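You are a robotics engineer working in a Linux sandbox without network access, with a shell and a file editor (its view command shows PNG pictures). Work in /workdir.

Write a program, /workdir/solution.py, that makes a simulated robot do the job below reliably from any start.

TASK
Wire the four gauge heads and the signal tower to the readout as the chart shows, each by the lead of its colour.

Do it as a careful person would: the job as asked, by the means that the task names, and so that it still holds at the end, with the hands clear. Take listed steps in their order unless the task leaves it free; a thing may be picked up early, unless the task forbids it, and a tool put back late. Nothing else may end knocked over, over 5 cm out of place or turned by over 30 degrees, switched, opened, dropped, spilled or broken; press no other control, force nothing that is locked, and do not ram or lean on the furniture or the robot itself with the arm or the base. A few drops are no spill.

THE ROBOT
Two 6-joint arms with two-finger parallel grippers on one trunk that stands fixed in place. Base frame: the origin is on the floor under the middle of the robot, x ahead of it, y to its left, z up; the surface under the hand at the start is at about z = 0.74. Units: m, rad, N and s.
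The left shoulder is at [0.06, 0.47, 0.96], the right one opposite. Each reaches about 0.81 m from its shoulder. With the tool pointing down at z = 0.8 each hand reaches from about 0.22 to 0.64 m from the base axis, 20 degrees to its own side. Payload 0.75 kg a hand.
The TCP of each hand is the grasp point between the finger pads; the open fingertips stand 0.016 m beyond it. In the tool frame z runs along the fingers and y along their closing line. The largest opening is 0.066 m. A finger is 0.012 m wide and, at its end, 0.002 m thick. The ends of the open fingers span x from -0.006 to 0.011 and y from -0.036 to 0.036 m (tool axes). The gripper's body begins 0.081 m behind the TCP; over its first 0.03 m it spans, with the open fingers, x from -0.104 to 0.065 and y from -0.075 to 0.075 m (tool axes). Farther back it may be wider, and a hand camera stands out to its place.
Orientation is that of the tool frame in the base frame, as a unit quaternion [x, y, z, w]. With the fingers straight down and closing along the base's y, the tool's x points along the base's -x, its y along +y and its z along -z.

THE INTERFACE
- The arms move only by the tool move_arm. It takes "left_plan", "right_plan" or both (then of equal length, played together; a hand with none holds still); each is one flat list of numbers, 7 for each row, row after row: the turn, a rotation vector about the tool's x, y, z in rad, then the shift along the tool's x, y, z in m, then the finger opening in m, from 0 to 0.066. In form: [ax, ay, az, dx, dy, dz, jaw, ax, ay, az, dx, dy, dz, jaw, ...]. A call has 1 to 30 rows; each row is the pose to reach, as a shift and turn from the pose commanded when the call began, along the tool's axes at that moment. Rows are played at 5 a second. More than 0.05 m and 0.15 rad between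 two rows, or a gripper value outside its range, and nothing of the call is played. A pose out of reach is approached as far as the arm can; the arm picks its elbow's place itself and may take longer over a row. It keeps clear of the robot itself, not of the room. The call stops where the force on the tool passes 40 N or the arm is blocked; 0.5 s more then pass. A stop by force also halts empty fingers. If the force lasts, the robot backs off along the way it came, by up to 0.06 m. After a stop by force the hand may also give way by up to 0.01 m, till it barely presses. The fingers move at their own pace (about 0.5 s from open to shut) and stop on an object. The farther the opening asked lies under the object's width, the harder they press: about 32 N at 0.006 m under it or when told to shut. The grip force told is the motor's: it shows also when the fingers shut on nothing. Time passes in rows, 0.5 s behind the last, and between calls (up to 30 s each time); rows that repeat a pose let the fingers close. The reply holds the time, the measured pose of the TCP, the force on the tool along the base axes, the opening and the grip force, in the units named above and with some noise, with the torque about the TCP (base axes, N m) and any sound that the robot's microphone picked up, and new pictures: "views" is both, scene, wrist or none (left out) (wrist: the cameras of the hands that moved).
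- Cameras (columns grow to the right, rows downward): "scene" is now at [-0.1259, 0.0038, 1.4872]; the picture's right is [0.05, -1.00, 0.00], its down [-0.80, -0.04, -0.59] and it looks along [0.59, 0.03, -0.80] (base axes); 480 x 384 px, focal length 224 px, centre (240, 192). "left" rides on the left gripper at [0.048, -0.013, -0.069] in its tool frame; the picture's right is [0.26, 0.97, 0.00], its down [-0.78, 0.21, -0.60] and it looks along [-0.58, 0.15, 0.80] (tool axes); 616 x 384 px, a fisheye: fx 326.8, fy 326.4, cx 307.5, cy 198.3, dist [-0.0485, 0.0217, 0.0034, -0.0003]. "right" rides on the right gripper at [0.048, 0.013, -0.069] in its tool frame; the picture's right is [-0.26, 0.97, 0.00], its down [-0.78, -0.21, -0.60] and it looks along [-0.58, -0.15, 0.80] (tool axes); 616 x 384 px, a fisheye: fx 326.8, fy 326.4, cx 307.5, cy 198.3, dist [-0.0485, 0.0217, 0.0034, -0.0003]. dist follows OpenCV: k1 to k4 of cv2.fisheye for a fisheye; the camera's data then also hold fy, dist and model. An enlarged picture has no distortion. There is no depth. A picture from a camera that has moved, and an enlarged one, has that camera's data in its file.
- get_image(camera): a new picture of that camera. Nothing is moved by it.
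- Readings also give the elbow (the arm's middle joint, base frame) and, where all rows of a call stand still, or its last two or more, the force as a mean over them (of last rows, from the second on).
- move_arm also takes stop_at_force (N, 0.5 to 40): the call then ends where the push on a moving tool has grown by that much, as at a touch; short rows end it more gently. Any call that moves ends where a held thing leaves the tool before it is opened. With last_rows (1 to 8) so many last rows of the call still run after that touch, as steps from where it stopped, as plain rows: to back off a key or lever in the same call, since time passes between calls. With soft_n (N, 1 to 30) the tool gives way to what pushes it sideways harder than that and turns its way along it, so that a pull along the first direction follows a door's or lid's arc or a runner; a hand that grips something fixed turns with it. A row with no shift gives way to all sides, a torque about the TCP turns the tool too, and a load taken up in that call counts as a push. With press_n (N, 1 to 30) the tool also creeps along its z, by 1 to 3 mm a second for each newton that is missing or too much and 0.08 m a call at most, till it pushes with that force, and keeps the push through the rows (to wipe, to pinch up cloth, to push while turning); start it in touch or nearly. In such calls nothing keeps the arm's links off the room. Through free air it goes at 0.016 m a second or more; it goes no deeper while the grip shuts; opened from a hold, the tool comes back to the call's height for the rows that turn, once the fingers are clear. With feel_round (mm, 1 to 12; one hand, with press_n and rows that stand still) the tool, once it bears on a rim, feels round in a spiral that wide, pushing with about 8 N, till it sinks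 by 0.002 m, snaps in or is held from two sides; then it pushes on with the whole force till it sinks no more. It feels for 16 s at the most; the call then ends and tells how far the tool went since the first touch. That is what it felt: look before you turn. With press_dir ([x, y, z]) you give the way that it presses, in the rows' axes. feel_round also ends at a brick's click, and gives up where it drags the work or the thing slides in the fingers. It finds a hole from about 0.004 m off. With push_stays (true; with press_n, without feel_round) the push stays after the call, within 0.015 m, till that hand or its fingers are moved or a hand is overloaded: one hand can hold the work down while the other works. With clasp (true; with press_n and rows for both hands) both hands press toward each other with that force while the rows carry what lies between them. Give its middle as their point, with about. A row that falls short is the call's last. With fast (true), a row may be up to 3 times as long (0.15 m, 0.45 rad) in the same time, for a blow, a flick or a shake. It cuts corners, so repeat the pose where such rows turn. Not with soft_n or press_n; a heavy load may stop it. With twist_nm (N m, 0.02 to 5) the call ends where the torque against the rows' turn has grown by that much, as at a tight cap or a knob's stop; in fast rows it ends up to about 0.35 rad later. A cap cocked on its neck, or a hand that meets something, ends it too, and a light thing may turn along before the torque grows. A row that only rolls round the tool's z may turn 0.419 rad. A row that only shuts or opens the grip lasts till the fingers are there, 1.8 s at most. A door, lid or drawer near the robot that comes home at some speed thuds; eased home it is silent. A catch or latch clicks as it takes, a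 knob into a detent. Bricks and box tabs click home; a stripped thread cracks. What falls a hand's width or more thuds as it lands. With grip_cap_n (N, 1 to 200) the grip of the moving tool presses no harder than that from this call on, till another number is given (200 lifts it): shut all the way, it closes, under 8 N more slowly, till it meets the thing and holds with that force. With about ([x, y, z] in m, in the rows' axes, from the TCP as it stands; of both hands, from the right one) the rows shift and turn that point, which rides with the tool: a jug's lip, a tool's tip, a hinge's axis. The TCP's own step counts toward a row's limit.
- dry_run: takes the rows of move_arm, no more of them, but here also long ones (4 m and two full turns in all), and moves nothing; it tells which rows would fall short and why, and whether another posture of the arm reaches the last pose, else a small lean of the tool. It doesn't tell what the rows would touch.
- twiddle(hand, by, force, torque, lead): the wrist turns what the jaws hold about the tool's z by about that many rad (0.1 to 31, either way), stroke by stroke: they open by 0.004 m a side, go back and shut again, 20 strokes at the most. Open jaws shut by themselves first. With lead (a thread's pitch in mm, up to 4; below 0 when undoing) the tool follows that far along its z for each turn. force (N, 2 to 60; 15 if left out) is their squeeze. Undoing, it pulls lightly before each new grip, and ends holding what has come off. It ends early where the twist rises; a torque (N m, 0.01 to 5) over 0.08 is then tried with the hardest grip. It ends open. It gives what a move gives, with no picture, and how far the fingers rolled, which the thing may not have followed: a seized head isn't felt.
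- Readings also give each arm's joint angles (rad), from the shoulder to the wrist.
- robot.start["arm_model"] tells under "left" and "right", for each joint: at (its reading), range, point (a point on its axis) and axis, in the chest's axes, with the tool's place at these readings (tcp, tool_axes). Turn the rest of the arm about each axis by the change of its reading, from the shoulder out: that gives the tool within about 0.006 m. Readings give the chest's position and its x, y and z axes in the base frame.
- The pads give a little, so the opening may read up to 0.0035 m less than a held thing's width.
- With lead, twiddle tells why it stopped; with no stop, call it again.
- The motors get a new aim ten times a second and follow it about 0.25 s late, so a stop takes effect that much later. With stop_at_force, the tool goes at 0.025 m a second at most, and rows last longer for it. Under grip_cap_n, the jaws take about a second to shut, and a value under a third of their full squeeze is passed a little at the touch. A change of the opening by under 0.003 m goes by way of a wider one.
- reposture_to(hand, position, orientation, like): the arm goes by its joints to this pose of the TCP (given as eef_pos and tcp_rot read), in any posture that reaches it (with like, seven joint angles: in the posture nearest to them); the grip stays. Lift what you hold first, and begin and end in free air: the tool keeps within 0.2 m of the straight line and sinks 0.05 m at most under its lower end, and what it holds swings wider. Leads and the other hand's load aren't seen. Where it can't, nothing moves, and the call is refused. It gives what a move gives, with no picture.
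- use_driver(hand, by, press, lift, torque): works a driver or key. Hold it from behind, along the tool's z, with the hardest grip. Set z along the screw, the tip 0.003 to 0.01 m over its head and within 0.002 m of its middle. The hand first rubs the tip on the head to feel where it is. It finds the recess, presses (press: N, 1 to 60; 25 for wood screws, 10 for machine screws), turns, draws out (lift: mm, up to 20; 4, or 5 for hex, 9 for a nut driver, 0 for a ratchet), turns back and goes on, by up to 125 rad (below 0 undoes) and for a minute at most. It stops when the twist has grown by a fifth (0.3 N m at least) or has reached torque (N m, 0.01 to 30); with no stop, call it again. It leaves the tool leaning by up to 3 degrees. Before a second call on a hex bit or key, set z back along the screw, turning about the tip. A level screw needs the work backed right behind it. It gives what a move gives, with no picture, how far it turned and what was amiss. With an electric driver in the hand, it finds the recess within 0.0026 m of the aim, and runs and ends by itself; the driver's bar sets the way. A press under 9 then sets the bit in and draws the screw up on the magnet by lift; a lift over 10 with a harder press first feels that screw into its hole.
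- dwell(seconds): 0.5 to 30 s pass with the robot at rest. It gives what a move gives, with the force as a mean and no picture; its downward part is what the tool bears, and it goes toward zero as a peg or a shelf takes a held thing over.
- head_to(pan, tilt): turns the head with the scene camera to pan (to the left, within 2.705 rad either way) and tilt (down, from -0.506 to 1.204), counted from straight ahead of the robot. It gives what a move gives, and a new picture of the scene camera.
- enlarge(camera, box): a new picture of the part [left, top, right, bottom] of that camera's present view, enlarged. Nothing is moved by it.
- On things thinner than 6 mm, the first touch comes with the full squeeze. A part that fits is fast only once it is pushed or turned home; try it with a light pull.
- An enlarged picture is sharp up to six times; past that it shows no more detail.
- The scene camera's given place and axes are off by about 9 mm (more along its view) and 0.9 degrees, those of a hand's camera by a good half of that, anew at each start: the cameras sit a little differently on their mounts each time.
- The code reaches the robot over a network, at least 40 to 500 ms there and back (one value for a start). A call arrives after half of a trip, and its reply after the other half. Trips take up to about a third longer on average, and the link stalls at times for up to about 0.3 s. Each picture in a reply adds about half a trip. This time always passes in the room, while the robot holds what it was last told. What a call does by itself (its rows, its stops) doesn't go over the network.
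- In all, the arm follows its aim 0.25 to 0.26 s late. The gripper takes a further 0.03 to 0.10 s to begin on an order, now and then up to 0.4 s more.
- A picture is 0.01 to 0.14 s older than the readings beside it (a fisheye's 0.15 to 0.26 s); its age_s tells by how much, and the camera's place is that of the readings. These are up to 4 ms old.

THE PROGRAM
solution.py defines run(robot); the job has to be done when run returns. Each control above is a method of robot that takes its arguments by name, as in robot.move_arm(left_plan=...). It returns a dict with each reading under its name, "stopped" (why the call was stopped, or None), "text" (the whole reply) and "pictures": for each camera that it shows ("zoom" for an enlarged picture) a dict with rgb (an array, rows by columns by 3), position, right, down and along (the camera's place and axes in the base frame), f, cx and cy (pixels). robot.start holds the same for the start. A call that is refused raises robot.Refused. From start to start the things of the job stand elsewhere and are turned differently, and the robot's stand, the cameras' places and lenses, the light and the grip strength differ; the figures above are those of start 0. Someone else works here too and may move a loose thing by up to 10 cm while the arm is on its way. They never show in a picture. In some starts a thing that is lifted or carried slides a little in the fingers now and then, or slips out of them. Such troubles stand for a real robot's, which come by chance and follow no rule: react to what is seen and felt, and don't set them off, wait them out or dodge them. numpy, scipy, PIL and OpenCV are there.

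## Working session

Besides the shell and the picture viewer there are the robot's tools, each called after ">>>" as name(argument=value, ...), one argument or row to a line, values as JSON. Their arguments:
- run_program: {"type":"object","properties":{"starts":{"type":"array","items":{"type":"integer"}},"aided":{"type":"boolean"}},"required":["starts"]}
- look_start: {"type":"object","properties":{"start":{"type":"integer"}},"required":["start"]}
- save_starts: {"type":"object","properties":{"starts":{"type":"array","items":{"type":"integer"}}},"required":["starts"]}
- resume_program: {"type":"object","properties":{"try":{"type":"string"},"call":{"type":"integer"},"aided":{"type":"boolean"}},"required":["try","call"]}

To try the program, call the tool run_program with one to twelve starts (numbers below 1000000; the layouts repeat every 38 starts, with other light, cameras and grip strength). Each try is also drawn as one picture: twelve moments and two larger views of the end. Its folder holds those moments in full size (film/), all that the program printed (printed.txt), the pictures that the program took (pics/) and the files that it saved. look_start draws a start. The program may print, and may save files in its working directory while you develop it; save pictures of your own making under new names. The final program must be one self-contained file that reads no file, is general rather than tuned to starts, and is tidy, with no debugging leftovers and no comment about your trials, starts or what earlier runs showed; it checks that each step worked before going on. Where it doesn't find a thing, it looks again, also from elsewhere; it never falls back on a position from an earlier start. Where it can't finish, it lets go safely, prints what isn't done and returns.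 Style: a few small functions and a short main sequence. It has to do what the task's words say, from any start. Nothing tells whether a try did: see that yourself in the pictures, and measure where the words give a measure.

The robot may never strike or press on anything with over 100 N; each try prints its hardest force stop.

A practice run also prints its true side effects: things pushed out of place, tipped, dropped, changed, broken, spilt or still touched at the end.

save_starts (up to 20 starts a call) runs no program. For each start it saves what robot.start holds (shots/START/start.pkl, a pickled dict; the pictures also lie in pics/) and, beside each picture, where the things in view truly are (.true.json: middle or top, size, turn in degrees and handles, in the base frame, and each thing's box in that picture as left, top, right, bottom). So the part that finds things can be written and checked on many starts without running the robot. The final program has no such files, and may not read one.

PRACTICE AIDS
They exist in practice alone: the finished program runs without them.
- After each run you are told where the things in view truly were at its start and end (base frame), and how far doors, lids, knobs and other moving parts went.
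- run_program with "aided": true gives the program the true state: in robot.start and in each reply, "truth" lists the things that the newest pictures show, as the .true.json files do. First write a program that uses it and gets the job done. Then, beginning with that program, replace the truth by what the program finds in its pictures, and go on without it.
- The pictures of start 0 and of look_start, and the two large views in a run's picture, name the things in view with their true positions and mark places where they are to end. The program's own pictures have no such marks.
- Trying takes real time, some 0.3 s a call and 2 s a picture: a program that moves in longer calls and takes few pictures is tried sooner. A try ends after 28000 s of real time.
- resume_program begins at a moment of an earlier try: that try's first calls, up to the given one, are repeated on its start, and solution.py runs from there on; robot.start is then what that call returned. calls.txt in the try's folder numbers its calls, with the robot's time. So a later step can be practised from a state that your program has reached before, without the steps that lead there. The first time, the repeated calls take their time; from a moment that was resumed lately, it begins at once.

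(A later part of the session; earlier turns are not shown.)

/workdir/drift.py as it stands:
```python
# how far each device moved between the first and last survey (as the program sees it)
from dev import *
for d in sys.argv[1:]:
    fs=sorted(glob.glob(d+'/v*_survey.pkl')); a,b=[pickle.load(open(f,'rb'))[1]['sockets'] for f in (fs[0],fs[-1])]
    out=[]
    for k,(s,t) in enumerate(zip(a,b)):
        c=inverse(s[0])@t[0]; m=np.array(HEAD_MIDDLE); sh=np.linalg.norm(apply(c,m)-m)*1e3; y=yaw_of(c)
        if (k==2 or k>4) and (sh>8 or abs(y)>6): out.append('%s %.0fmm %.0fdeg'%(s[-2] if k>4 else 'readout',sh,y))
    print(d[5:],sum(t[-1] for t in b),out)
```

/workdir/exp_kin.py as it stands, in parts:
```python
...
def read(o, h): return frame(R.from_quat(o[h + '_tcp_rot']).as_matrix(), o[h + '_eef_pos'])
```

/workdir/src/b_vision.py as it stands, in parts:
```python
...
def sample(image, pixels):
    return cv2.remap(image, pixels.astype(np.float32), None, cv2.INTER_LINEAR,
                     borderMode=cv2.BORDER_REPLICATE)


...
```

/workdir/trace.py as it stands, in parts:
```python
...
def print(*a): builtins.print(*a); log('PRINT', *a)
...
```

>>> run_program(
  starts=[243087,207332,478464,907295,547589,486146,382411,817491],
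)

```text
start 243087: the program ran to its end; ended at 759 s after 529 calls; force stops 0; side effects: none; picture: runs/041_start243087/film.png
truly, at the start (base frame, m): blue lead middle [0.376, 0.026, 0.743]; blue plug middle [0.28, 0.122, 0.747], turned -149.0 degrees; blue plug middle [0.316, 0.148, 0.747], turned 46.0 degrees; yellow lead middle [0.475, 0.397, 0.743]; yellow plug middle [0.429, 0.268, 0.747], turned -6.0 degrees; yellow plug middle [0.472, 0.26, 0.747], turned 167.0 degrees; green lead middle [0.27, -0.335, 0.743]; green plug middle [0.313, -0.206, 0.747], turned -26.0 degrees; green plug middle [0.352, -0.227, 0.747], turned -26.0 degrees; red lead middle [0.479, 0.017, 0.743]; red plug middle [0.415, 0.137, 0.747], turned -168.0 degrees; red plug middle [0.457, 0.151, 0.747], turned -169.0 degrees; black lead middle [0.402, -0.241, 0.743]; black plug middle [0.41, -0.105, 0.747], turned 161.0 degrees; black plug middle [0.453, -0.115, 0.747], turned -5.0 degrees; gauge readout middle [0.608, 0.068, 0.8], turned -85.0 degrees
truly, at the end (base frame, m): blue lead middle [0.448, 0.247, 0.756]; blue plug middle [0.531, 0.108, 0.77], turned -94.0 degrees; yellow lead middle [0.4, 0.221, 0.751]; yellow plug middle [0.528, 0.154, 0.77], turned -87.0 degrees; yellow plug middle [0.533, 0.268, 0.77], turned 35.0 degrees; green lead middle [0.414, -0.094, 0.757]; green plug middle [0.539, 0.016, 0.77], turned -85.0 degrees; green plug middle [0.497, -0.13, 0.77], turned -85.0 degrees; red lead middle [0.455, -0.095, 0.764]; red plug middle [0.534, 0.062, 0.77], turned 101.0 degrees; red plug middle [0.497, -0.252, 0.77], turned 91.0 degrees; black lead middle [0.471, -0.208, 0.76]; black plug middle [0.543, -0.03, 0.77], turned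 -85.0 degrees; signal tower middle [0.589, -0.364, 0.814], turned -104.0 degrees; thickness head middle [0.635, 0.426, 0.815], turned -61.0 degrees

start 207332: the program ran to its end; ended at 728 s after 584 calls; force stops 0; side effects: none; picture: runs/041_start207332/film.png
truly, at the start (base frame, m): blue lead middle [0.364, -0.033, 0.744]; blue plug middle [0.289, 0.085, 0.747], turned 23.0 degrees; blue plug middle [0.335, 0.096, 0.747], turned 29.0 degrees; yellow lead middle [0.443, 0.411, 0.743]; yellow plug middle [0.37, 0.295, 0.747], turned -18.0 degrees; yellow plug middle [0.41, 0.278, 0.747], turned 154.0 degrees; green lead middle [0.369, -0.272, 0.744]; green plug middle [0.286, -0.163, 0.747], turned 27.0 degrees; green plug middle [0.324, -0.143, 0.747], turned 29.0 degrees; red lead middle [0.386, 0.036, 0.743]; red plug middle [0.37, 0.172, 0.747], turned 173.0 degrees; red plug middle [0.414, 0.17, 0.747], turned 173.0 degrees; black lead middle [0.385, -0.28, 0.745]; black plug middle [0.409, -0.14, 0.747], turned 164.0 degrees; black plug middle [0.445, -0.166, 0.747], turned -11.0 degrees; runout head middle [0.54, -0.139, 0.787], turned -104.0 degrees
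truly, at the end (base frame, m): blue lead middle [0.446, 0.208, 0.773]; blue plug middle [0.466, 0.104, 0.77], turned -81.0 degrees; blue plug middle [0.499, 0.416, 0.77], turned -82.0 degrees; yellow lead middle [0.399, 0.237, 0.751]; yellow plug middle [0.541, 0.254, 0.769], turned -105.0 degrees; yellow plug middle [0.464, 0.151, 0.77], turned -88.0 degrees; green lead middle [0.371, -0.082, 0.754]; green plug middle [0.484, -0.125, 0.77], turned -99.0 degrees; green plug middle [0.471, 0.013, 0.769], turned -75.0 degrees; red lead middle [0.482, -0.068, 0.786]; red plug middle [0.469, 0.059, 0.77], turned 93.0 degrees; black lead middle [0.394, -0.19, 0.753]; black plug middle [0.474, -0.033, 0.77], turned -85.0 degrees; black plug middle [0.525, -0.349, 0.77], turned 74.0 degrees; thickness head middle [0.556, 0.424, 0.815], turned -83.0 degrees; signal tower middle [0.58, -0.366, 0.814], turned -107.0 degrees
Looking again: the blue plug does not lie as it seemed to.
Looking again: the blue plug does not lie as it seemed to.

start 478464: the program ran to its end; ended at 774 s after 566 calls; force stops 0; side effects: none; picture: runs/041_start478464/film.png
truly, at the start (base frame, m): blue lead middle [0.335, 0.042, 0.748]; blue plug middle [0.274, 0.162, 0.747], turned -163.0 degrees; blue plug middle [0.315, 0.175, 0.747], turned 22.0 degrees; yellow lead middle [0.47, 0.373, 0.743]; yellow plug middle [0.381, 0.27, 0.747], turned -27.0 degrees; yellow plug middle [0.418, 0.247, 0.747], turned 145.0 degrees; green lead middle [0.38, -0.321, 0.744]; green plug middle [0.299, -0.213, 0.748], turned -125.0 degrees; green plug middle [0.336, -0.191, 0.748], turned -122.0 degrees; red lead middle [0.311, -0.087, 0.743]; red plug middle [0.373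, 0.034, 0.747], turned 138.0 degrees; red plug middle [0.409, 0.007, 0.747], turned 117.0 degrees; black lead middle [0.347, -0.3, 0.744]; black plug middle [0.412, -0.181, 0.747], turned -36.0 degrees; black plug middle [0.446, -0.207, 0.747], turned -39.0 degrees; gauge readout middle [0.531, 0.004, 0.8], turned -94.0 degrees
truly, at the end (base frame, m): blue lead middle [0.434, 0.169, 0.782]; blue plug middle [0.526, 0.363, 0.77], turned 95.0 degrees; blue plug middle [0.462, 0.054, 0.77], turned -94.0 degrees; yellow lead middle [0.343, 0.184, 0.752]; yellow plug middle [0.465, 0.1, 0.77], turned -101.0 degrees; yellow plug middle [0.478, 0.223, 0.77], turned 95.0 degrees; green lead middle [0.373, -0.136, 0.754]; green plug middle [0.509, -0.185, 0.77], turned 85.0 degrees; green plug middle [0.455, -0.037, 0.77], turned -92.0 degrees; red lead middle [0.42, -0.102, 0.773]; red plug middle [0.493, -0.297, 0.77], turned 82.0 degrees; red plug middle [0.459, 0.008, 0.77], turned 85.0 degrees; black lead middle [0.369, -0.243, 0.752]; black plug middle [0.452, -0.083, 0.77], turned -91.0 degrees; black plug middle [0.495, -0.401, 0.77], turned 70.0 degrees; signal tower middle [0.55, -0.418, 0.814], turned -107.0 degrees

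start 907295: the program ran to its end; ended at 685 s after 538 calls; force stops 0; side effects: none; picture: runs/041_start907295/film.png
truly, at the start (base frame, m): blue lead middle [0.253, 0.011, 0.742]; blue plug middle [0.28, 0.145, 0.747], turned -21.0 degrees; blue plug middle [0.321, 0.129, 0.747], turned -21.0 degrees; yellow lead middle [0.306, 0.333, 0.743]; yellow plug middle [0.335, 0.199, 0.747], turned 26.0 degrees; yellow plug middle [0.376, 0.215, 0.747], turned -161.0 degrees; green lead middle [0.294, -0.314, 0.744]; green plug middle [0.276, -0.177, 0.747], turned 5.0 degrees; green plug middle [0.316, -0.182, 0.747], turned -3.0 degrees; red lead middle [0.397, -0.051, 0.743]; red plug middle [0.37, 0.082, 0.747], turned 176.0 degrees; red plug middle [0.414, 0.084, 0.747], turned 175.0 degrees; black lead middle [0.346, -0.328, 0.744]; black plug middle [0.378, -0.195, 0.747], turned 159.0 degrees; black plug middle [0.418, -0.212, 0.747], turned 157.0 degrees; gauge readout middle [0.537, -0.002, 0.8], turned -96.0 degrees
truly, at the end (base frame, m): blue lead middle [0.405, 0.208, 0.757]; blue plug middle [0.556, 0.344, 0.771], turned -76.0 degrees; blue plug middle [0.473, 0.054, 0.77], turned 89.0 degrees; yellow lead middle [0.358, 0.181, 0.752]; yellow plug middle [0.481, 0.1, 0.77], turned -97.0 degrees; yellow plug middle [0.495, 0.23, 0.77], turned -92.0 degrees; green lead middle [0.454, -0.167, 0.757]; green plug middle [0.503, -0.195, 0.77], turned -86.0 degrees; green plug middle [0.463, -0.037, 0.77], turned -98.0 degrees; red lead middle [0.425, -0.156, 0.769]; red plug middle [0.469, 0.008, 0.77], turned -100.0 degrees; red plug middle [0.515, -0.296, 0.77], turned 85.0 degrees; black lead middle [0.434, -0.24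, 0.765]; black plug middle [0.528, -0.381, 0.77], turned -125.0 degrees; black plug middle [0.457, -0.083, 0.77], turned 83.0 degrees; signal tower middle [0.575, -0.414, 0.814], turned -125.0 degrees

start 547589: the program ran to its end; ended at 912 s after 554 calls; force stops 0; side effects: none; picture: runs/041_start547589/film.png
truly, at the start (base frame, m): blue lead middle [0.34, 0.073, 0.743]; blue plug middle [0.333, 0.209, 0.747], turned 169.0 degrees; blue plug middle [0.377, 0.204, 0.747], turned 5.0 degrees; yellow lead middle [0.467, 0.463, 0.743]; yellow plug middle [0.439, 0.334, 0.747], turned -10.0 degrees; yellow plug middle [0.481, 0.325, 0.747], turned 166.0 degrees; green lead middle [0.376, -0.218, 0.743]; green plug middle [0.345, -0.085, 0.747], turned 179.0 degrees; green plug middle [0.389, -0.082, 0.747], turned 9.0 degrees; red lead middle [0.45, 0.003, 0.743]; red plug middle [0.441, 0.14, 0.747], turned 154.0 degrees; red plug middle [0.481, 0.122, 0.747], turned 119.0 degrees; black lead middle [0.501, -0.247, 0.743]; black plug middle [0.436, -0.127, 0.747], turned -167.0 degrees; black plug middle [0.477, -0.113, 0.747], turned 25.0 degrees; gauge readout middle [0.601, 0.101, 0.8], turned -94.0 degrees
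truly, at the end (base frame, m): blue lead middle [0.416, 0.287, 0.756]; blue plug middle [0.523, 0.445, 0.77], turned -72.0 degrees; blue plug middle [0.536, 0.156, 0.77], turned -102.0 degrees; yellow lead middle [0.394, 0.243, 0.753]; yellow plug middle [0.542, 0.202, 0.77], turned 77.0 degrees; yellow plug middle [0.504, 0.329, 0.77], turned 93.0 degrees; green lead middle [0.392, 0.0, 0.752]; green plug middle [0.527, 0.064, 0.77], turned 83.0 degrees; green plug middle [0.517, -0.086, 0.769], turned -88.0 degrees; red lead middle [0.473, -0.072, 0.753]; red plug middle [0.551, -0.205, 0.77], turned -96.0 degrees; red plug middle [0.532, 0.11, 0.77], turned 83.0 degrees; black lead middle [0.465, -0.134, 0.757]; black plug middle [0.565, -0.297, 0.769], turned 59.0 degrees; black plug middle [0.522, 0.018, 0.77], turned 82.0 degrees; thickness head middle [0.575, 0.469, 0.815], turned -65.0 degrees

start 486146: the program ran to its end; ended at 766 s after 505 calls; force stops 0; side effects: none; picture: runs/041_start486146/film.png
truly, at the start (base frame, m): blue lead middle [0.341, -0.094, 0.743]; blue plug middle [0.268, 0.022, 0.747], turned -162.0 degrees; blue plug middle [0.309, 0.039, 0.747], turned 34.0 degrees; yellow lead middle [0.404, 0.329, 0.743]; yellow plug middle [0.337, 0.21, 0.747], turned -16.0 degrees; yellow plug middle [0.377, 0.195, 0.747], turned 157.0 degrees; green lead middle [0.32, -0.339, 0.743]; green plug middle [0.305, -0.204, 0.747], turned 172.0 degrees; green plug middle [0.348, -0.206, 0.747], turned 2.0 degrees; red lead middle [0.431, -0.083, 0.743]; red plug middle [0.378, 0.043, 0.747], turned -173.0 degrees; red plug middle [0.421, 0.053, 0.747], turned -174.0 degrees; black lead middle [0.455, -0.373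, 0.743]; black plug middle [0.421, -0.248, 0.747], turned -164.0 degrees; black plug middle [0.463, -0.235, 0.747], turned 20.0 degrees; gauge readout middle [0.583, 0.014, 0.8], turned -90.0 degrees
truly, at the end (base frame, m): blue lead middle [0.475, 0.236, 0.764]; blue plug middle [0.516, 0.063, 0.77], turned -95.0 degrees; yellow lead middle [0.377, 0.154, 0.752]; yellow plug middle [0.479, 0.212, 0.77], turned -91.0 degrees; yellow plug middle [0.518, 0.109, 0.77], turned 89.0 degrees; green lead middle [0.391, -0.1, 0.753]; green plug middle [0.512, -0.029, 0.77], turned -93.0 degrees; green plug middle [0.528, -0.165, 0.77], turned 69.0 degrees; red lead middle [0.457, -0.154, 0.766]; red plug middle [0.54, -0.298, 0.77], turned -73.0 degrees; red plug middle [0.514, 0.017, 0.77], turned 89.0 degrees; black lead middle [0.471, -0.26, 0.752]; black plug middle [0.502, -0.4, 0.77], turned -91.0 degrees; black plug middle [0.511, -0.075, 0.77], turned 89.0 degrees; signal tower middle [0.56, -0.4, 0.814], turned -90.0 degrees

start 382411: the program ran to its end; ended at 752 s after 528 calls; force stops 0; side effects: none; picture: runs/041_start382411/film.png
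truly, at the start (base frame, m): blue lead middle [0.274, -0.102, 0.743]; blue plug middle [0.29, 0.034, 0.747], turned 156.0 degrees; blue plug middle [0.332, 0.021, 0.747], turned 6.0 degrees; yellow lead middle [0.386, 0.386, 0.743]; yellow plug middle [0.424, 0.255, 0.747], turned 30.0 degrees; yellow plug middle [0.463, 0.273, 0.747], turned -157.0 degrees; green lead middle [0.227, -0.273, 0.731]; green plug middle [0.276, -0.147, 0.748], turned -35.0 degrees; green plug middle [0.312, -0.171, 0.747], turned -34.0 degrees; red lead middle [0.424, 0.005, 0.743]; red plug middle [0.371, 0.131, 0.747], turned -172.0 degrees; red plug middle [0.414, 0.141, 0.747], turned -174.0 degrees; black lead middle [0.481, -0.317, 0.743]; black plug middle [0.448, -0.198, 0.747], turned -157.0 degrees; black plug middle [0.487, -0.178, 0.747], turned 29.0 degrees; flatness head middle [0.553, -0.305, 0.81], turned -96.0 degrees
truly, at the end (base frame, m): blue lead middle [0.405, 0.211, 0.757]; blue plug middle [0.513, 0.055, 0.77], turned 87.0 degrees; yellow lead middle [0.374, 0.155, 0.752]; yellow plug middle [0.518, 0.1, 0.77], turned -93.0 degrees; yellow plug middle [0.489, 0.233, 0.77], turned 59.0 degrees; green lead middle [0.463, -0.166, 0.76]; green plug middle [0.529, -0.187, 0.77], turned -80.0 degrees; green plug middle [0.503, -0.037, 0.77], turned -96.0 degrees; red lead middle [0.434, -0.144, 0.766]; red plug middle [0.508, 0.008, 0.77], turned 88.0 degrees; red plug middle [0.495, -0.298, 0.769], turned 79.0 degrees; black lead middle [0.416, -0.233, 0.76]; black plug middle [0.498, -0.083, 0.77], turned 83.0 degrees; black plug middle [0.528, -0.393, 0.77], turned 67.0 degrees; signal tower middle [0.581, -0.417, 0.814], turned -114.0 degrees; flatness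 head middle [0.553, -0.305, 0.81], turned -96.0 degrees

start 817491: the program ran to its end; ended at 915 s after 521 calls; force stops 0; side effects: none; picture: runs/041_start817491/film.png
truly, at the start (base frame, m): blue lead middle [0.384, -0.103, 0.743]; blue plug middle [0.301, 0.005, 0.747], turned -159.0 degrees; blue plug middle [0.34, 0.026, 0.747], turned 49.0 degrees; yellow lead middle [0.361, 0.387, 0.743]; yellow plug middle [0.397, 0.255, 0.747], turned 29.0 degrees; yellow plug middle [0.436, 0.273, 0.747], turned -159.0 degrees; green lead middle [0.358, -0.385, 0.743]; green plug middle [0.3, -0.261, 0.747], turned -169.0 degrees; green plug middle [0.342, -0.249, 0.747], turned 19.0 degrees; red lead middle [0.481, -0.007, 0.743]; red plug middle [0.439, 0.115, 0.747], turned -163.0 degrees; red plug middle [0.48, 0.13, 0.747], turned -166.0 degrees; black lead middle [0.32, -0.287, 0.747]; black plug middle [0.318, -0.155, 0.747], turned 169.0 degrees; black plug middle [0.362, -0.159, 0.747], turned -4.0 degrees; runout head middle [0.533, -0.19, 0.787], turned -97.0 degrees
truly, at the end (base frame, m): blue lead middle [0.367, 0.2, 0.756]; blue plug middle [0.509, 0.066, 0.77], turned 93.0 degrees; yellow lead middle [0.367, 0.156, 0.752]; yellow plug middle [0.509, 0.112, 0.77], turned 92.0 degrees; yellow plug middle [0.488, 0.226, 0.77], turned 87.0 degrees; green lead middle [0.391, -0.118, 0.757]; green plug middle [0.476, -0.183, 0.77], turned -97.0 degrees; green plug middle [0.51, -0.026, 0.77], turned 91.0 degrees; red lead middle [0.431, -0.134, 0.763]; red plug middle [0.509, 0.02, 0.77], turned 92.0 degrees; red plug middle [0.497, -0.298, 0.77], turned 99.0 degrees; black lead middle [0.385, -0.201, 0.766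]; black plug middle [0.51, -0.072, 0.77], turned 77.0 degrees; black plug middle [0.478, -0.358, 0.77], turned 60.0 degrees; thickness head middle [0.494, 0.372, 0.815], turned -88.0 degrees; signal tower middle [0.53, -0.387, 0.814], turned -119.0 degrees
```

```bash
cd /workdir && ls runs | tail -12 && python3 drift.py runs/041_* 2>&1 | tail -30; awk 'length>118 {print FILENAME": "FNR}' src/*.py; cat build.sh; tail -30 trace.py
```

```text
039_start516224
039_start581044
039_start585585
040_start106435
041_start207332
041_start243087
041_start382411
041_start478464
041_start486146
041_start547589
041_start817491
041_start907295
041_start207332 10 []
041_start243087 10 []
041_start382411 10 []
041_start478464 10 []
041_start486146 10 []
041_start547589 10 []
041_start817491 10 ['black 10mm -25deg']
041_start907295 10 []
#!/bin/bash
cd /workdir; if [ "$1" = final ]; then cat src/*.py > solution.py; else cat src/*.py trace.py > solution.py; fi; python3 -m py_compile solution.py; wc -l solution.py
            if LEAVE[_S['homes']]: arm.follow([frame(place=(PIN - short - depth_in(m, held)) * socket.at[:3, 0]) @ arm.hand for short in (0.006, 0.003)], push=2 * socket.at[:3, 0])
            else: old(m, held)
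            log('  LEAVE', depth_in(m, held), arm.clicked); arm.release(); raise Setback('test')
    try: return old(m, held)
    finally: log('  HOME', socket.colour, len(socket.ring), arm.side, P(inverse(socket.at) @ arm.hand @ held), arm.clicked, _S['n'] - n, _S['last'][arm.side + '_force'])
@wrap(G, 'walk_head')
def _(old, b, w, hold):
    log('SHOVE', w.head.colour, P(w.head.at), '->', P(w.to), len(w.steps), 'steps', P(hold.grip), 'trouble', *['%s %.1f+%.1f>%.1f' % (h.colour, misplacement(b, h, h.at), cramp(b, h, {}), cramp(b, h, {w.head: w.to})) for h in b.heads], '%.1f' % w.cost); old(b, w, hold)
@wrap(G, 'swing')
def _(old, arm, head, foot, angle):
    want = head.at @ swung(foot, angle)
    try: old(arm, head, foot, angle)
    finally: log('  SWING', foot[:2] * 1e3, '%.0f' % np.degrees(angle), P(head.at), 'off', P(inverse(want) @ head.at))
@wrap(G, 'search_heads')
def _(old, b):
    old(b)
    if any(h.origin is not None and straying(h, h.at) > 0.25 for h in b.heads): log('HEADS', *['%s %s %.2f;' % (h.colour, P(h.at), straying(h, h.at)) for h in b.heads if straying(h, h.at) > 0.25])
@wrap(G, 'run')
def _(old, robot):
    pickle.dump(robot.start, open('start.pkl', 'wb'))
    try: old(Proxy(robot))
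    except Exception as e: print('CRASH', repr(e)); log(traceback.format_exc())
    log('END t %.0f' % (time.time() - _S['t']), _S['last'].get('time_s'))
UNDO = {4: 'heads', 8: 'ports'}
@wrap(Bench, 'recognise')
def _(old, b, found):
    out = old(b, found); n = sum(s.done for s in b.sockets)
    if n in UNDO:
        s = [s for s in getattr(b, UNDO.pop(n)) if s.done][0]; s.done = False; log('PRINT UNDO', s.colour, len(s.ring))
    return out
```

```bash
cd /workdir && python3 - <<'E'
s=open('trace.py').read()
i=s.index("UNDO = {4")
open('trace.py','w').write(s[:i])
E
./build.sh final && grep -n "print(" solution.py; grep -n -i "open(\|pickle\|truth\|trial\|start 0\|debug\|TODO" solution.py; python3 -m pyflakes solution.py 2>&1 | head; sed -n 1,420p solution.py
```

```text
1863 solution.py
1616:        print(f"Looking again: {setback}.")
1813:                print(f"Looking again: {setback}.")
1848:            print(f"Not done: the {colour} lead is plugged in at {count} of its 2 ends.")
1860:            print(f"Beginning anew: {setback}.")
python3.13: No module named pyflakes
"""Wires the gauge heads and the signal tower to the readout as the chart shows.

Poses are 4x4 matrices in the base frame. A socket's frame lies in its mouth, x pointing
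inward. A plug's frame lies in its front face, x along the pin, so the two coincide once the
plug is home. A hand's frame lies between the fingertips, x away from its camera, z up the fingers.
"""
import itertools
import random
import re
from collections.abc import Callable
from contextlib import suppress
from dataclasses import dataclass, replace
from functools import cache

import cv2
import numpy as np
from scipy.optimize import least_squares, linear_sum_assignment
from scipy.spatial.transform import Rotation

TABLE_Z = 0.74
SOCKET_Z = TABLE_Z + 0.03
PIN, BODY, BOOT, CABLE = 0.013, 0.028, 0.010, 0.45
PLUG_RADIUS, PORT_PITCH = 0.00735, 0.046
PORT_RING = ((0.0091, -1),)                # (radius, +1 if lighter inside) on the readout
HEAD_RING = ((0.0086, 1), (0.0064, -1))    # the same on a gauge head or the tower
HUES = {"red": 0, "yellow": 48, "green": 135, "blue": 218}
COLOURS = (*HUES, "black")
BLANK = (0, 255, 255)                      # a colour that nothing on the bench has

# Shapes are boxes, each (low corner, high corner) in the frame of the socket.
READOUT_SHAPE = ((0, -0.125, -0.03), (0.12, 0.125, 0.09))
PLUG_SHAPE = ((-0.05, -0.008, -0.008), (0, 0.008, 0.008))
LEAD_SHAPE = ((-0.08, -0.004, -0.03), (0, 0.004, 0.004))
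LOW_HEAD = [((0, -0.044, -0.03), (0.089, 0.044, 0.04)), ((0.02, -0.04, 0), (0.07, 0.04, 0.064)),
            ((0.037, -0.008, 0), (0.053, 0.008, 0.085))]
TALL_HEAD = LOW_HEAD[:2] + [((0.022, -0.021, 0), (0.088, 0.021, 0.118))]
HEAD_MIDDLE = (0.045, 0, 0)
TOWER = [((0, -0.029, -0.03), (0.089, 0.029, 0.04)), ((0.027, -0.018, 0), (0.063, 0.018, 0.118))]


class Setback(Exception):
    """A step did not work; the job goes on from a fresh look."""


# ---------------------------------------------------------------- geometry

def frame(turn=(0, 0, 0), place=(0, 0, 0)):
    result = np.eye(4)
    result[:3, :3] = cv2.Rodrigues(np.asarray(turn, float))[0]
    result[:3, 3] = place
    return result


def pose(x=0.0, y=0.0, z=0.0, yaw=0.0, roll=0.0, tilt=0.0):
    """Angles in degrees; a positive tilt raises the x axis."""
    turn = Rotation.from_euler("ZXY", [yaw, roll, -tilt], degrees=True)
    return frame(turn.as_rotvec(), (x, y, z))


def turn_of(matrix):
    return Rotation.from_matrix(matrix[:3, :3]).as_rotvec()


def yaw_of(matrix):
    return np.degrees(np.arctan2(matrix[1, 0], matrix[0, 0]))


def apply(matrix, points):
    return np.asarray(points) @ matrix[:3, :3].T + matrix[:3, 3]


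def distance(a, b):
    return np.linalg.norm(a[:3, 3] - b[:3, 3])


def unit(vectors):
    return vectors / (np.linalg.norm(vectors, axis=-1, keepdims=True) + 1e-12)


def lattice(xs, ys, zs=(0.0,)):
    return np.array(list(itertools.product(xs, ys, zs)), float)


def circles(*sections):
    """Points on circles about the x axis, each given as (x, radius)."""
    angles = np.linspace(0, 2 * np.pi, 72, endpoint=False)
    return np.vstack([np.stack([np.full(72, x), r * np.cos(angles), r * np.sin(angles)], 1)
                      for x, r in sections])


def levelled(matrix):
    return pose(*matrix[:3, 3], yaw_of(matrix))


def middle_of(plug):
    return apply(plug, (-BODY / 2, 0, 0))


def between(start, end, step):
    """Evenly spaced poses after start, up to end."""
    turn, shift = turn_of(inverse(start) @ end), (inverse(start) @ end)[:3, 3]
    count = int(max(np.linalg.norm(shift) / step, np.linalg.norm(turn) / 0.14)) + 1
    return [start @ frame(turn * k / count, shift * k / count) for k in range(1, count + 1)]


def clearance(points, boxes):
    """The least distance from points to boxes, each (pose, low corner, high corner); below 0 inside."""
    least, columns = np.inf, np.reshape(points, (-1, 3)).T.copy()
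    for at, low, high in boxes:
        local = at[:3, :3].T @ (columns - at[:3, 3:])
        beyond = np.maximum(np.reshape(low, (3, 1)) - local, local - np.reshape(high, (3, 1)))
        gaps = np.linalg.norm(np.maximum(beyond, 0), axis=0) + np.minimum(beyond.max(0), 0)
        least = np.minimum(least, gaps.reshape(np.shape(points)[:-1]).min(-1))
    return least


inverse = np.linalg.inv


# ---------------------------------------------------------------- pictures

def given_pose(picture):
    result = frame(place=picture["position"])
    axes = np.array([picture["right"], picture["down"], picture["along"]]).T
    result[:3, :3] = Rotation.from_matrix(axes).as_matrix()
    return result


class View:
    """A picture with its lens and the pose of its camera."""

    def __init__(self, picture, camera):
        self.rgb = np.asarray(picture["rgb"], np.float32)
        self.camera = camera
        self.focal = np.array([picture["f"], picture.get("fy", picture["f"])])
        self.centre = np.array([picture["cx"], picture["cy"]]) - 0.5
        self.fisheye = picture["dist"] if picture.get("model") == "fisheye" else None

    def stretch(self, angle):
        return np.polyval([*self.fisheye[::-1], 1], angle ** 2)

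    def project(self, points):
        local = apply(inverse(self.camera), points)
        across, depth = local[..., :2], local[..., 2:]
        if self.fisheye is None:
            return self.centre + self.focal * across / np.maximum(depth, 1e-3)
        angle = np.arctan2(np.linalg.norm(across, axis=-1, keepdims=True), depth)
        return self.centre + self.focal * unit(across) * angle * self.stretch(angle)

    def rays(self, pixels):
        """Unit directions in the camera's frame."""
        flat = (np.asarray(pixels) - self.centre) / self.focal
        radius = np.linalg.norm(flat, axis=-1, keepdims=True)
        angle = np.arctan(radius)
        if self.fisheye is not None:
            for _ in range(8):
                angle = radius / self.stretch(angle)
        return np.concatenate([unit(flat) * np.sin(angle), np.cos(angle)], -1)

    def on_level(self, pixel, z):
        ray = self.camera[:3, :3] @ self.rays(pixel)
        return self.camera[:3, 3] + ray * (z - self.camera[2, 3]) / min(ray[2], -1e-3)

    def plane(self, corner, right, down, size):
        """The picture as it lies on a plane; right and down are the steps of one pixel."""
        columns, rows = np.meshgrid(np.arange(size[0]), np.arange(size[1]))
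        points = corner + columns[..., None] * np.array(right) + rows[..., None] * np.array(down)
        return cv2.remap(self.rgb, self.project(points).astype(np.float32), None, cv2.INTER_LINEAR)


def sample(image, pixels):
    return cv2.remap(image, pixels.astype(np.float32), None, cv2.INTER_LINEAR,
                     borderMode=cv2.BORDER_REPLICATE)


def blur(image, sigma):
    return cv2.GaussianBlur(image.astype(np.float32), (0, 0), sigma)


def ramp(values, zero, one):
    return np.clip((values - zero) / (one - zero), 0, 1).astype(np.float32)


def morph(mask, operation, size):
    kernel = cv2.getStructuringElement(cv2.MORPH_ELLIPSE, (size, size))
    return cv2.morphologyEx(mask.astype(np.uint8), operation, kernel) > 0


def blobs(mask):
    """The label image, and (label, left, top, width, height, area) of each connected part."""
    count, labels, stats, _ = cv2.connectedComponentsWithStats(mask.astype(np.uint8))
    return labels, [(k, *stats[k]) for k in range(1, count)]


def likeness(rgb, colour):
    """From 0 to 1: how much each pixel looks like a lead of that colour."""
    hue, saturation, value = cv2.split(cv2.cvtColor(rgb, cv2.COLOR_RGB2HSV))
    strength = saturation * value / (value + 6)
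    if colour == "black":
        return ramp(value / (np.percentile(value[::4, ::4], 93) + 1), 0.62, 0.2) * ramp(strength, 0.5, 0.33)
    off = np.abs((hue - HUES[colour] + 180) % 360 - 180)
    floor = 0.45 if colour == "yellow" else 0.33
    return ramp(strength, floor, floor + 0.28) * ramp(off, 32, 22)


# ---------------------------------------------------------------- fitting shapes to edges

def outline(view, at, corners, count=72):
    """Points round the silhouette of a convex shape, and their outward normals in the picture."""
    pixels = view.project(apply(at, corners))
    ring = cv2.convexHull(pixels.astype(np.float32), returnPoints=False).ravel()
    ring = np.append(ring, ring[0])
    walked = np.r_[0, np.cumsum(np.linalg.norm(np.diff(pixels[ring], axis=0), axis=1))]
    stops = np.linspace(0, walked[-1], count, endpoint=False)
    points = np.stack([np.interp(stops, walked, corners[ring, k]) for k in range(3)], 1)
    pixels = view.project(apply(at, points))
    normals = unit((np.roll(pixels, -1, 0) - np.roll(pixels, 1, 0))[:, ::-1] * (1, -1))
    return points, normals * np.sign(np.sum(normals * (pixels - pixels.mean(0))))


def fall_across(field, pixels, steps):
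    """By how much a field falls across each pixel; for a field of colours, any change counts."""
    fall = sample(field, pixels - steps) - sample(field, pixels + steps)
    return fall if field.ndim == 2 else np.linalg.norm(fall, axis=-1)


def search_shape(view, parts, guess, spread, scale):
    """The change of pose, in units of spread, that gives the most contrast across the outlines."""
    rng = np.random.default_rng(0)
    edges = [(*outline(view, guess, corners, 36), blur(field, max(0.6, 0.0005 * scale)))
             for corners, field in parts]
    best = np.zeros((1, 6))
    for width, count in ((1.2, 4000), (0.35, 1500), (0.12, 1000)):
        tries = best[np.arange(count) % len(best)] + rng.normal(0, width, (count, 6))
        tries[:len(best)] = best
        tries *= spread > 0
        turns = Rotation.from_rotvec(tries[:, :3] * spread[:3]).as_matrix()
        score = -0.003 * np.sum(tries ** 2, 1)
        for points, normals, field in edges:
            moved = points @ turns.transpose(0, 2, 1) + (tries[:, 3:] * spread[3:])[:, None]
            contrast = fall_across(field, view.project(apply(guess, moved)), normals * max(1.2, 0.001 * scale))
            score += np.clip(contrast, -0.1, 0.6).mean(1) / len(edges)
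        best = tries[np.argsort(-score)[:20]]
    return best[0]


def nearest_edges(field, pixels, normals, reach):
    """How far along each normal the field falls most steeply, and by how much it falls there."""
    steps = np.linspace(-reach, reach, 41)
    fall = fall_across(field, pixels[:, None] + normals[:, None] * steps[:, None], normals[:, None])
    peak = np.argmax(np.sqrt(np.maximum(fall, 0)) * (1 - 0.3 * (steps / reach) ** 2), 1)
    for _ in range(4):
        near = np.clip(peak[:, None] + (-1, 0, 1), 0, 40)
        peak = np.clip(peak + np.argmax(np.take_along_axis(fall, near, 1), 1) - 1, 0, 40)
    return steps[peak], fall[np.arange(len(peak)), peak] * (peak % 40 > 0)


def fit_shape(view, parts, guess, spread):
    """Fits convex parts, each (corners, field that is high inside it), near a guessed pose.

    spread holds the doubt about the guess: three turns and three shifts in its own axes.
    Returns the pose and the share of the outline that lies on an edge.
    """
    spread = np.array(spread, float)
    scale = view.focal[0] / distance(view.camera, guess)
    tolerance = max(0.5, 0.00022 * scale)

    def placed(change):
        return guess @ frame(*np.split(change * spread, 2))

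    change = search_shape(view, parts, guess, spread, scale)
    fields = [blur(field, max(0.5, 0.00008 * scale)) for _, field in parts]
    for reach in (0.0014, 0.001, 0.001, 0.0007, 0.0007, 0.0006, 0.0006):
        normal, pull, found = np.eye(6), -change, []
        for (corners, _), field in zip(parts, fields):
            points, normals = outline(view, placed(change), corners)
            pixels = view.project(apply(placed(change), points))
            miss, fall = nearest_edges(field, pixels, normals, max(2.0, reach * scale))
            nudged = [view.project(apply(placed(change + d), points)) for d in np.eye(6) * 1e-3]
            slopes = np.sum((np.array(nudged) - pixels) * normals, 2) * 1e3
            weight = np.clip(fall / 0.08 - 0.4, 0, 1) / (1 + (miss / tolerance) ** 2)
            weighted = slopes * weight / tolerance ** 2
            normal, pull = normal + weighted @ slopes.T, pull + weighted @ miss
            found.append((fall > 0.05) & (np.abs(miss) < 1.6 * tolerance))
        change = change + np.linalg.solve(normal, pull)
    return placed(change), np.mean(found)


def fit_ring(view, ring, guess, spread):
    grey = view.rgb.mean(2)
    around = sample(grey, view.project(apply(guess, circles((0, 0.004), (0, 0.008), (0, 0.012))))[None])
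    grey = grey / (np.percentile(around, 95) + 5)
    return fit_shape(view, [(circles((0, r)), sign * grey) for r, sign in ring], guess, spread)


def fit_plug(view, colour, guess, spread, before_dark=False):
    """before_dark: dark things may lie behind it, so that a black plug shows only by its sharp edges."""
    bevel = 0.0007
    body = circles((0, PLUG_RADIUS - bevel), (-bevel, PLUG_RADIUS),
                   (bevel - BODY, PLUG_RADIUS), (-BODY, PLUG_RADIUS - bevel))
    boot = circles((-BODY, 0.0051), (-BODY - BOOT, 0.0032))
    light = np.log(view.rgb + 12)
    field = dark = -0.6 * light.max(2)
    if colour != "black":
        field = likeness(view.rgb, colour)
    elif before_dark:
        field = 0.7 * (blur(light, 1.2) - blur(light, 10))
    return fit_shape(view, [(body, field), (boot, dark)], guess, spread)


def fit_held_plug(view, colour, guess):
    """The pose of a plug that may have slid or pivoted between the fingers, or None."""
    best, most = None, 0.31
    for tilt, doubt in ((0, 1), (0, 2.5), (10, 2.5), (-10, 2.5), (20, 2.5)):
        spread = (0, 0.07 * doubt, 0.03, 0.003 * doubt, 0.001, 0.002 * doubt)
        at, found = fit_plug(view, colour, guess @ pose(-0.02, tilt=tilt) @ pose(0.02), spread, True)
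        if found - 0.04 * (doubt > 1) > most:
            best, most = at, found - 0.04 * (doubt > 1)
        if most > 0.75:
            break
    return best


def caught_on(view, colour, at):
    """Where along a held plug another lead lies on it, or None."""
    sections = ((-BODY - BOOT, -BODY - 0.002, 0.004), (-BODY, 0, PLUG_RADIUS), (0, PIN - 0.001, 0.004))
    points = np.vstack([lattice(np.arange(rear, front, 0.0005), radius * np.linspace(-0.5, 0.5, 5), (0.85 * radius,))
                        for rear, front, radius in sections])
    rgb, x = sample(view.rgb, view.project(apply(at, points))[None]), points[:, 0]
    foreign = np.max([likeness(rgb, other)[0] for other in HUES if other != colour], 0)
    if colour != "black" and (inverse(at) @ view.camera)[0, 3] < -BODY:
        dark = rgb[0].max(1) < 1.6 * np.percentile(rgb[0, x < -BODY].max(1), 35) + 6
        foreign += 0.6 * (dark & (x > -BODY) & (likeness(rgb, colour)[0] < 0.2))
    return np.average(x, weights=foreign) if foreign.mean() > 0.03 else None


# ---------------------------------------------------------------- sockets, labels and the chart

LABEL_STEP = 0.0005                # the size of a pixel on a label


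@dataclass(eq=False)
class Socket:
    at: np.ndarray
    ring: tuple
    label: np.ndarray
    shape: list
    colour: str = ""
    done: bool = False
    visited: bool = False          # a plug has been brought to it
    lost: bool = False             # it may have moved since it was last seen
    word: np.ndarray = None        # its name on the chart
    origin: np.ndarray = None      # where it stood at first
    patience: int = 7              # how many more times it may be moved

    def named_in(self, label):
        return 0.5 if self.word is None else word_match(self.word, label)


def ring_marks(view):
    """(kind of ring, middle pixel, long diameter) of all that is shaped like a socket's ring."""
    grey = blur(view.rgb.mean(2), 0.5)
    ground = cv2.medianBlur(np.clip(grey, 0, 255).astype(np.uint8), 61) + 2.0
    ratio = cv2.resize(grey / ground, None, fx=2, fy=2, interpolation=cv2.INTER_CUBIC)
    masks = [(HEAD_RING, ratio > level) for level in (1.5, 1.25, 1.8, 1.05, 0.85)]
    masks += [(PORT_RING, ratio < level) for level in (0.7, 0.55, 0.85)]
    marks = []
    for ring, mask in masks:
        contours, links = cv2.findContours(mask.astype(np.uint8), cv2.RETR_CCOMP, cv2.CHAIN_APPROX_NONE)
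        for k, contour in enumerate(contours):
            if links[0, k, 3] >= 0 or not 45 < len(contour) < 400:
                continue
            middle, (short, long), angle = cv2.fitEllipse(contour)
            local = (contour[:, 0] - middle) @ frame((0, 0, np.radians(angle)))[:2, :2]
            if not short > 0.3 * long or np.std(np.linalg.norm(2 * local / (short, long), axis=1)) > 0.05:
                continue
            pixel = np.array(middle) / 2 - 0.25
            if all(np.linalg.norm(pixel - other) > 5 or long / 2 > 1.2 * size for _, other, size in marks):
                marks.append((ring, pixel, long / 2))
    return marks


def word_image(ink):
    """The letters in a patch of ink, levelled and scaled to one size; None if there are none."""
    ink = np.clip(ink / (np.percentile(ink, 99) + 1e-6), 0, 1).astype(np.float32)
    labels, parts = blobs(ink > 0.5)
    letters = np.isin(labels, [k for k, x, y, w, h, area in parts
                               if h >= 12 and area > 0.2 * w * h and min(x, y) > 0
                               and x + w < ink.shape[1] and y + h < ink.shape[0]])
    rows, columns = np.nonzero(letters)
    if len(rows) < 430:
        return None
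    slope = min(np.linspace(-0.3, 0.3, 61),
                key=lambda s: np.ptp(np.percentile(rows - s * columns, (3, 97))))
    top, bottom = np.percentile(rows - slope * columns, (2, 98))
    left, right = np.percentile(columns, (0.3, 99.7))
    x, y = np.meshgrid(left + (right - left) * np.linspace(-0.03, 1.03, 120),
                       top + (bottom - top) * np.linspace(-0.1, 1.1, 24))
    return blur(sample(ink, np.dstack([x, y + slope * x])), 1.0)


def word_match(word, label):
    """How well a word of the chart fits into a label, at the place, width and slope that suit it best."""
    fits = []
    for slope in np.linspace(-0.15, 0.15, 7):
        shear = np.array([[1, 0, 0], [slope, 1, -slope * label.shape[1] / 2]])
        level = cv2.warpAffine(label, shear, label.shape[::-1], flags=cv2.WARP_INVERSE_MAP | cv2.INTER_LINEAR)
        for width in np.geomspace(58, min(label.shape[1], 160), 25).astype(int):
            scores = cv2.matchTemplate(level, cv2.resize(word, (width, len(word))), cv2.TM_CCOEFF_NORMED)
            _, score, _, (left, top) = cv2.minMaxLoc(scores)
            fits.append((score, shear @ [[width / word.shape[1], 0, left], [0, 1, top], [0, 0, 1]]))
    score, warp = max(fits, key=lambda fit: fit[0])
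    with suppress(cv2.error):
        if score > 0.65:
            score = cv2.findTransformECC(word, label, warp.astype(np.float32), cv2.MOTION_AFFINE,
                                         (cv2.TERM_CRITERIA_COUNT, 15, 0), None, 1)[0]
    return score


def read_label(view, at, ring, margin=0.0):
```

```bash
cd /workdir && python3 - <<'E'
import random,os,re
used={int(re.search(r'start(\d+)',d).group(1)) for d in os.listdir('runs') if 'start' in d}
random.seed()
ls=random.sample(range(38),10)
print(ls,[s for s in (l+38*random.randrange(1000,26000) for l in ls) if s not in used])
E
```

```text
[16, 36, 10, 9, 1, 34, 32, 35, 15, 18] [858740, 962842, 250050, 153605, 474469, 429054, 380944, 728951, 169381, 105544]
```

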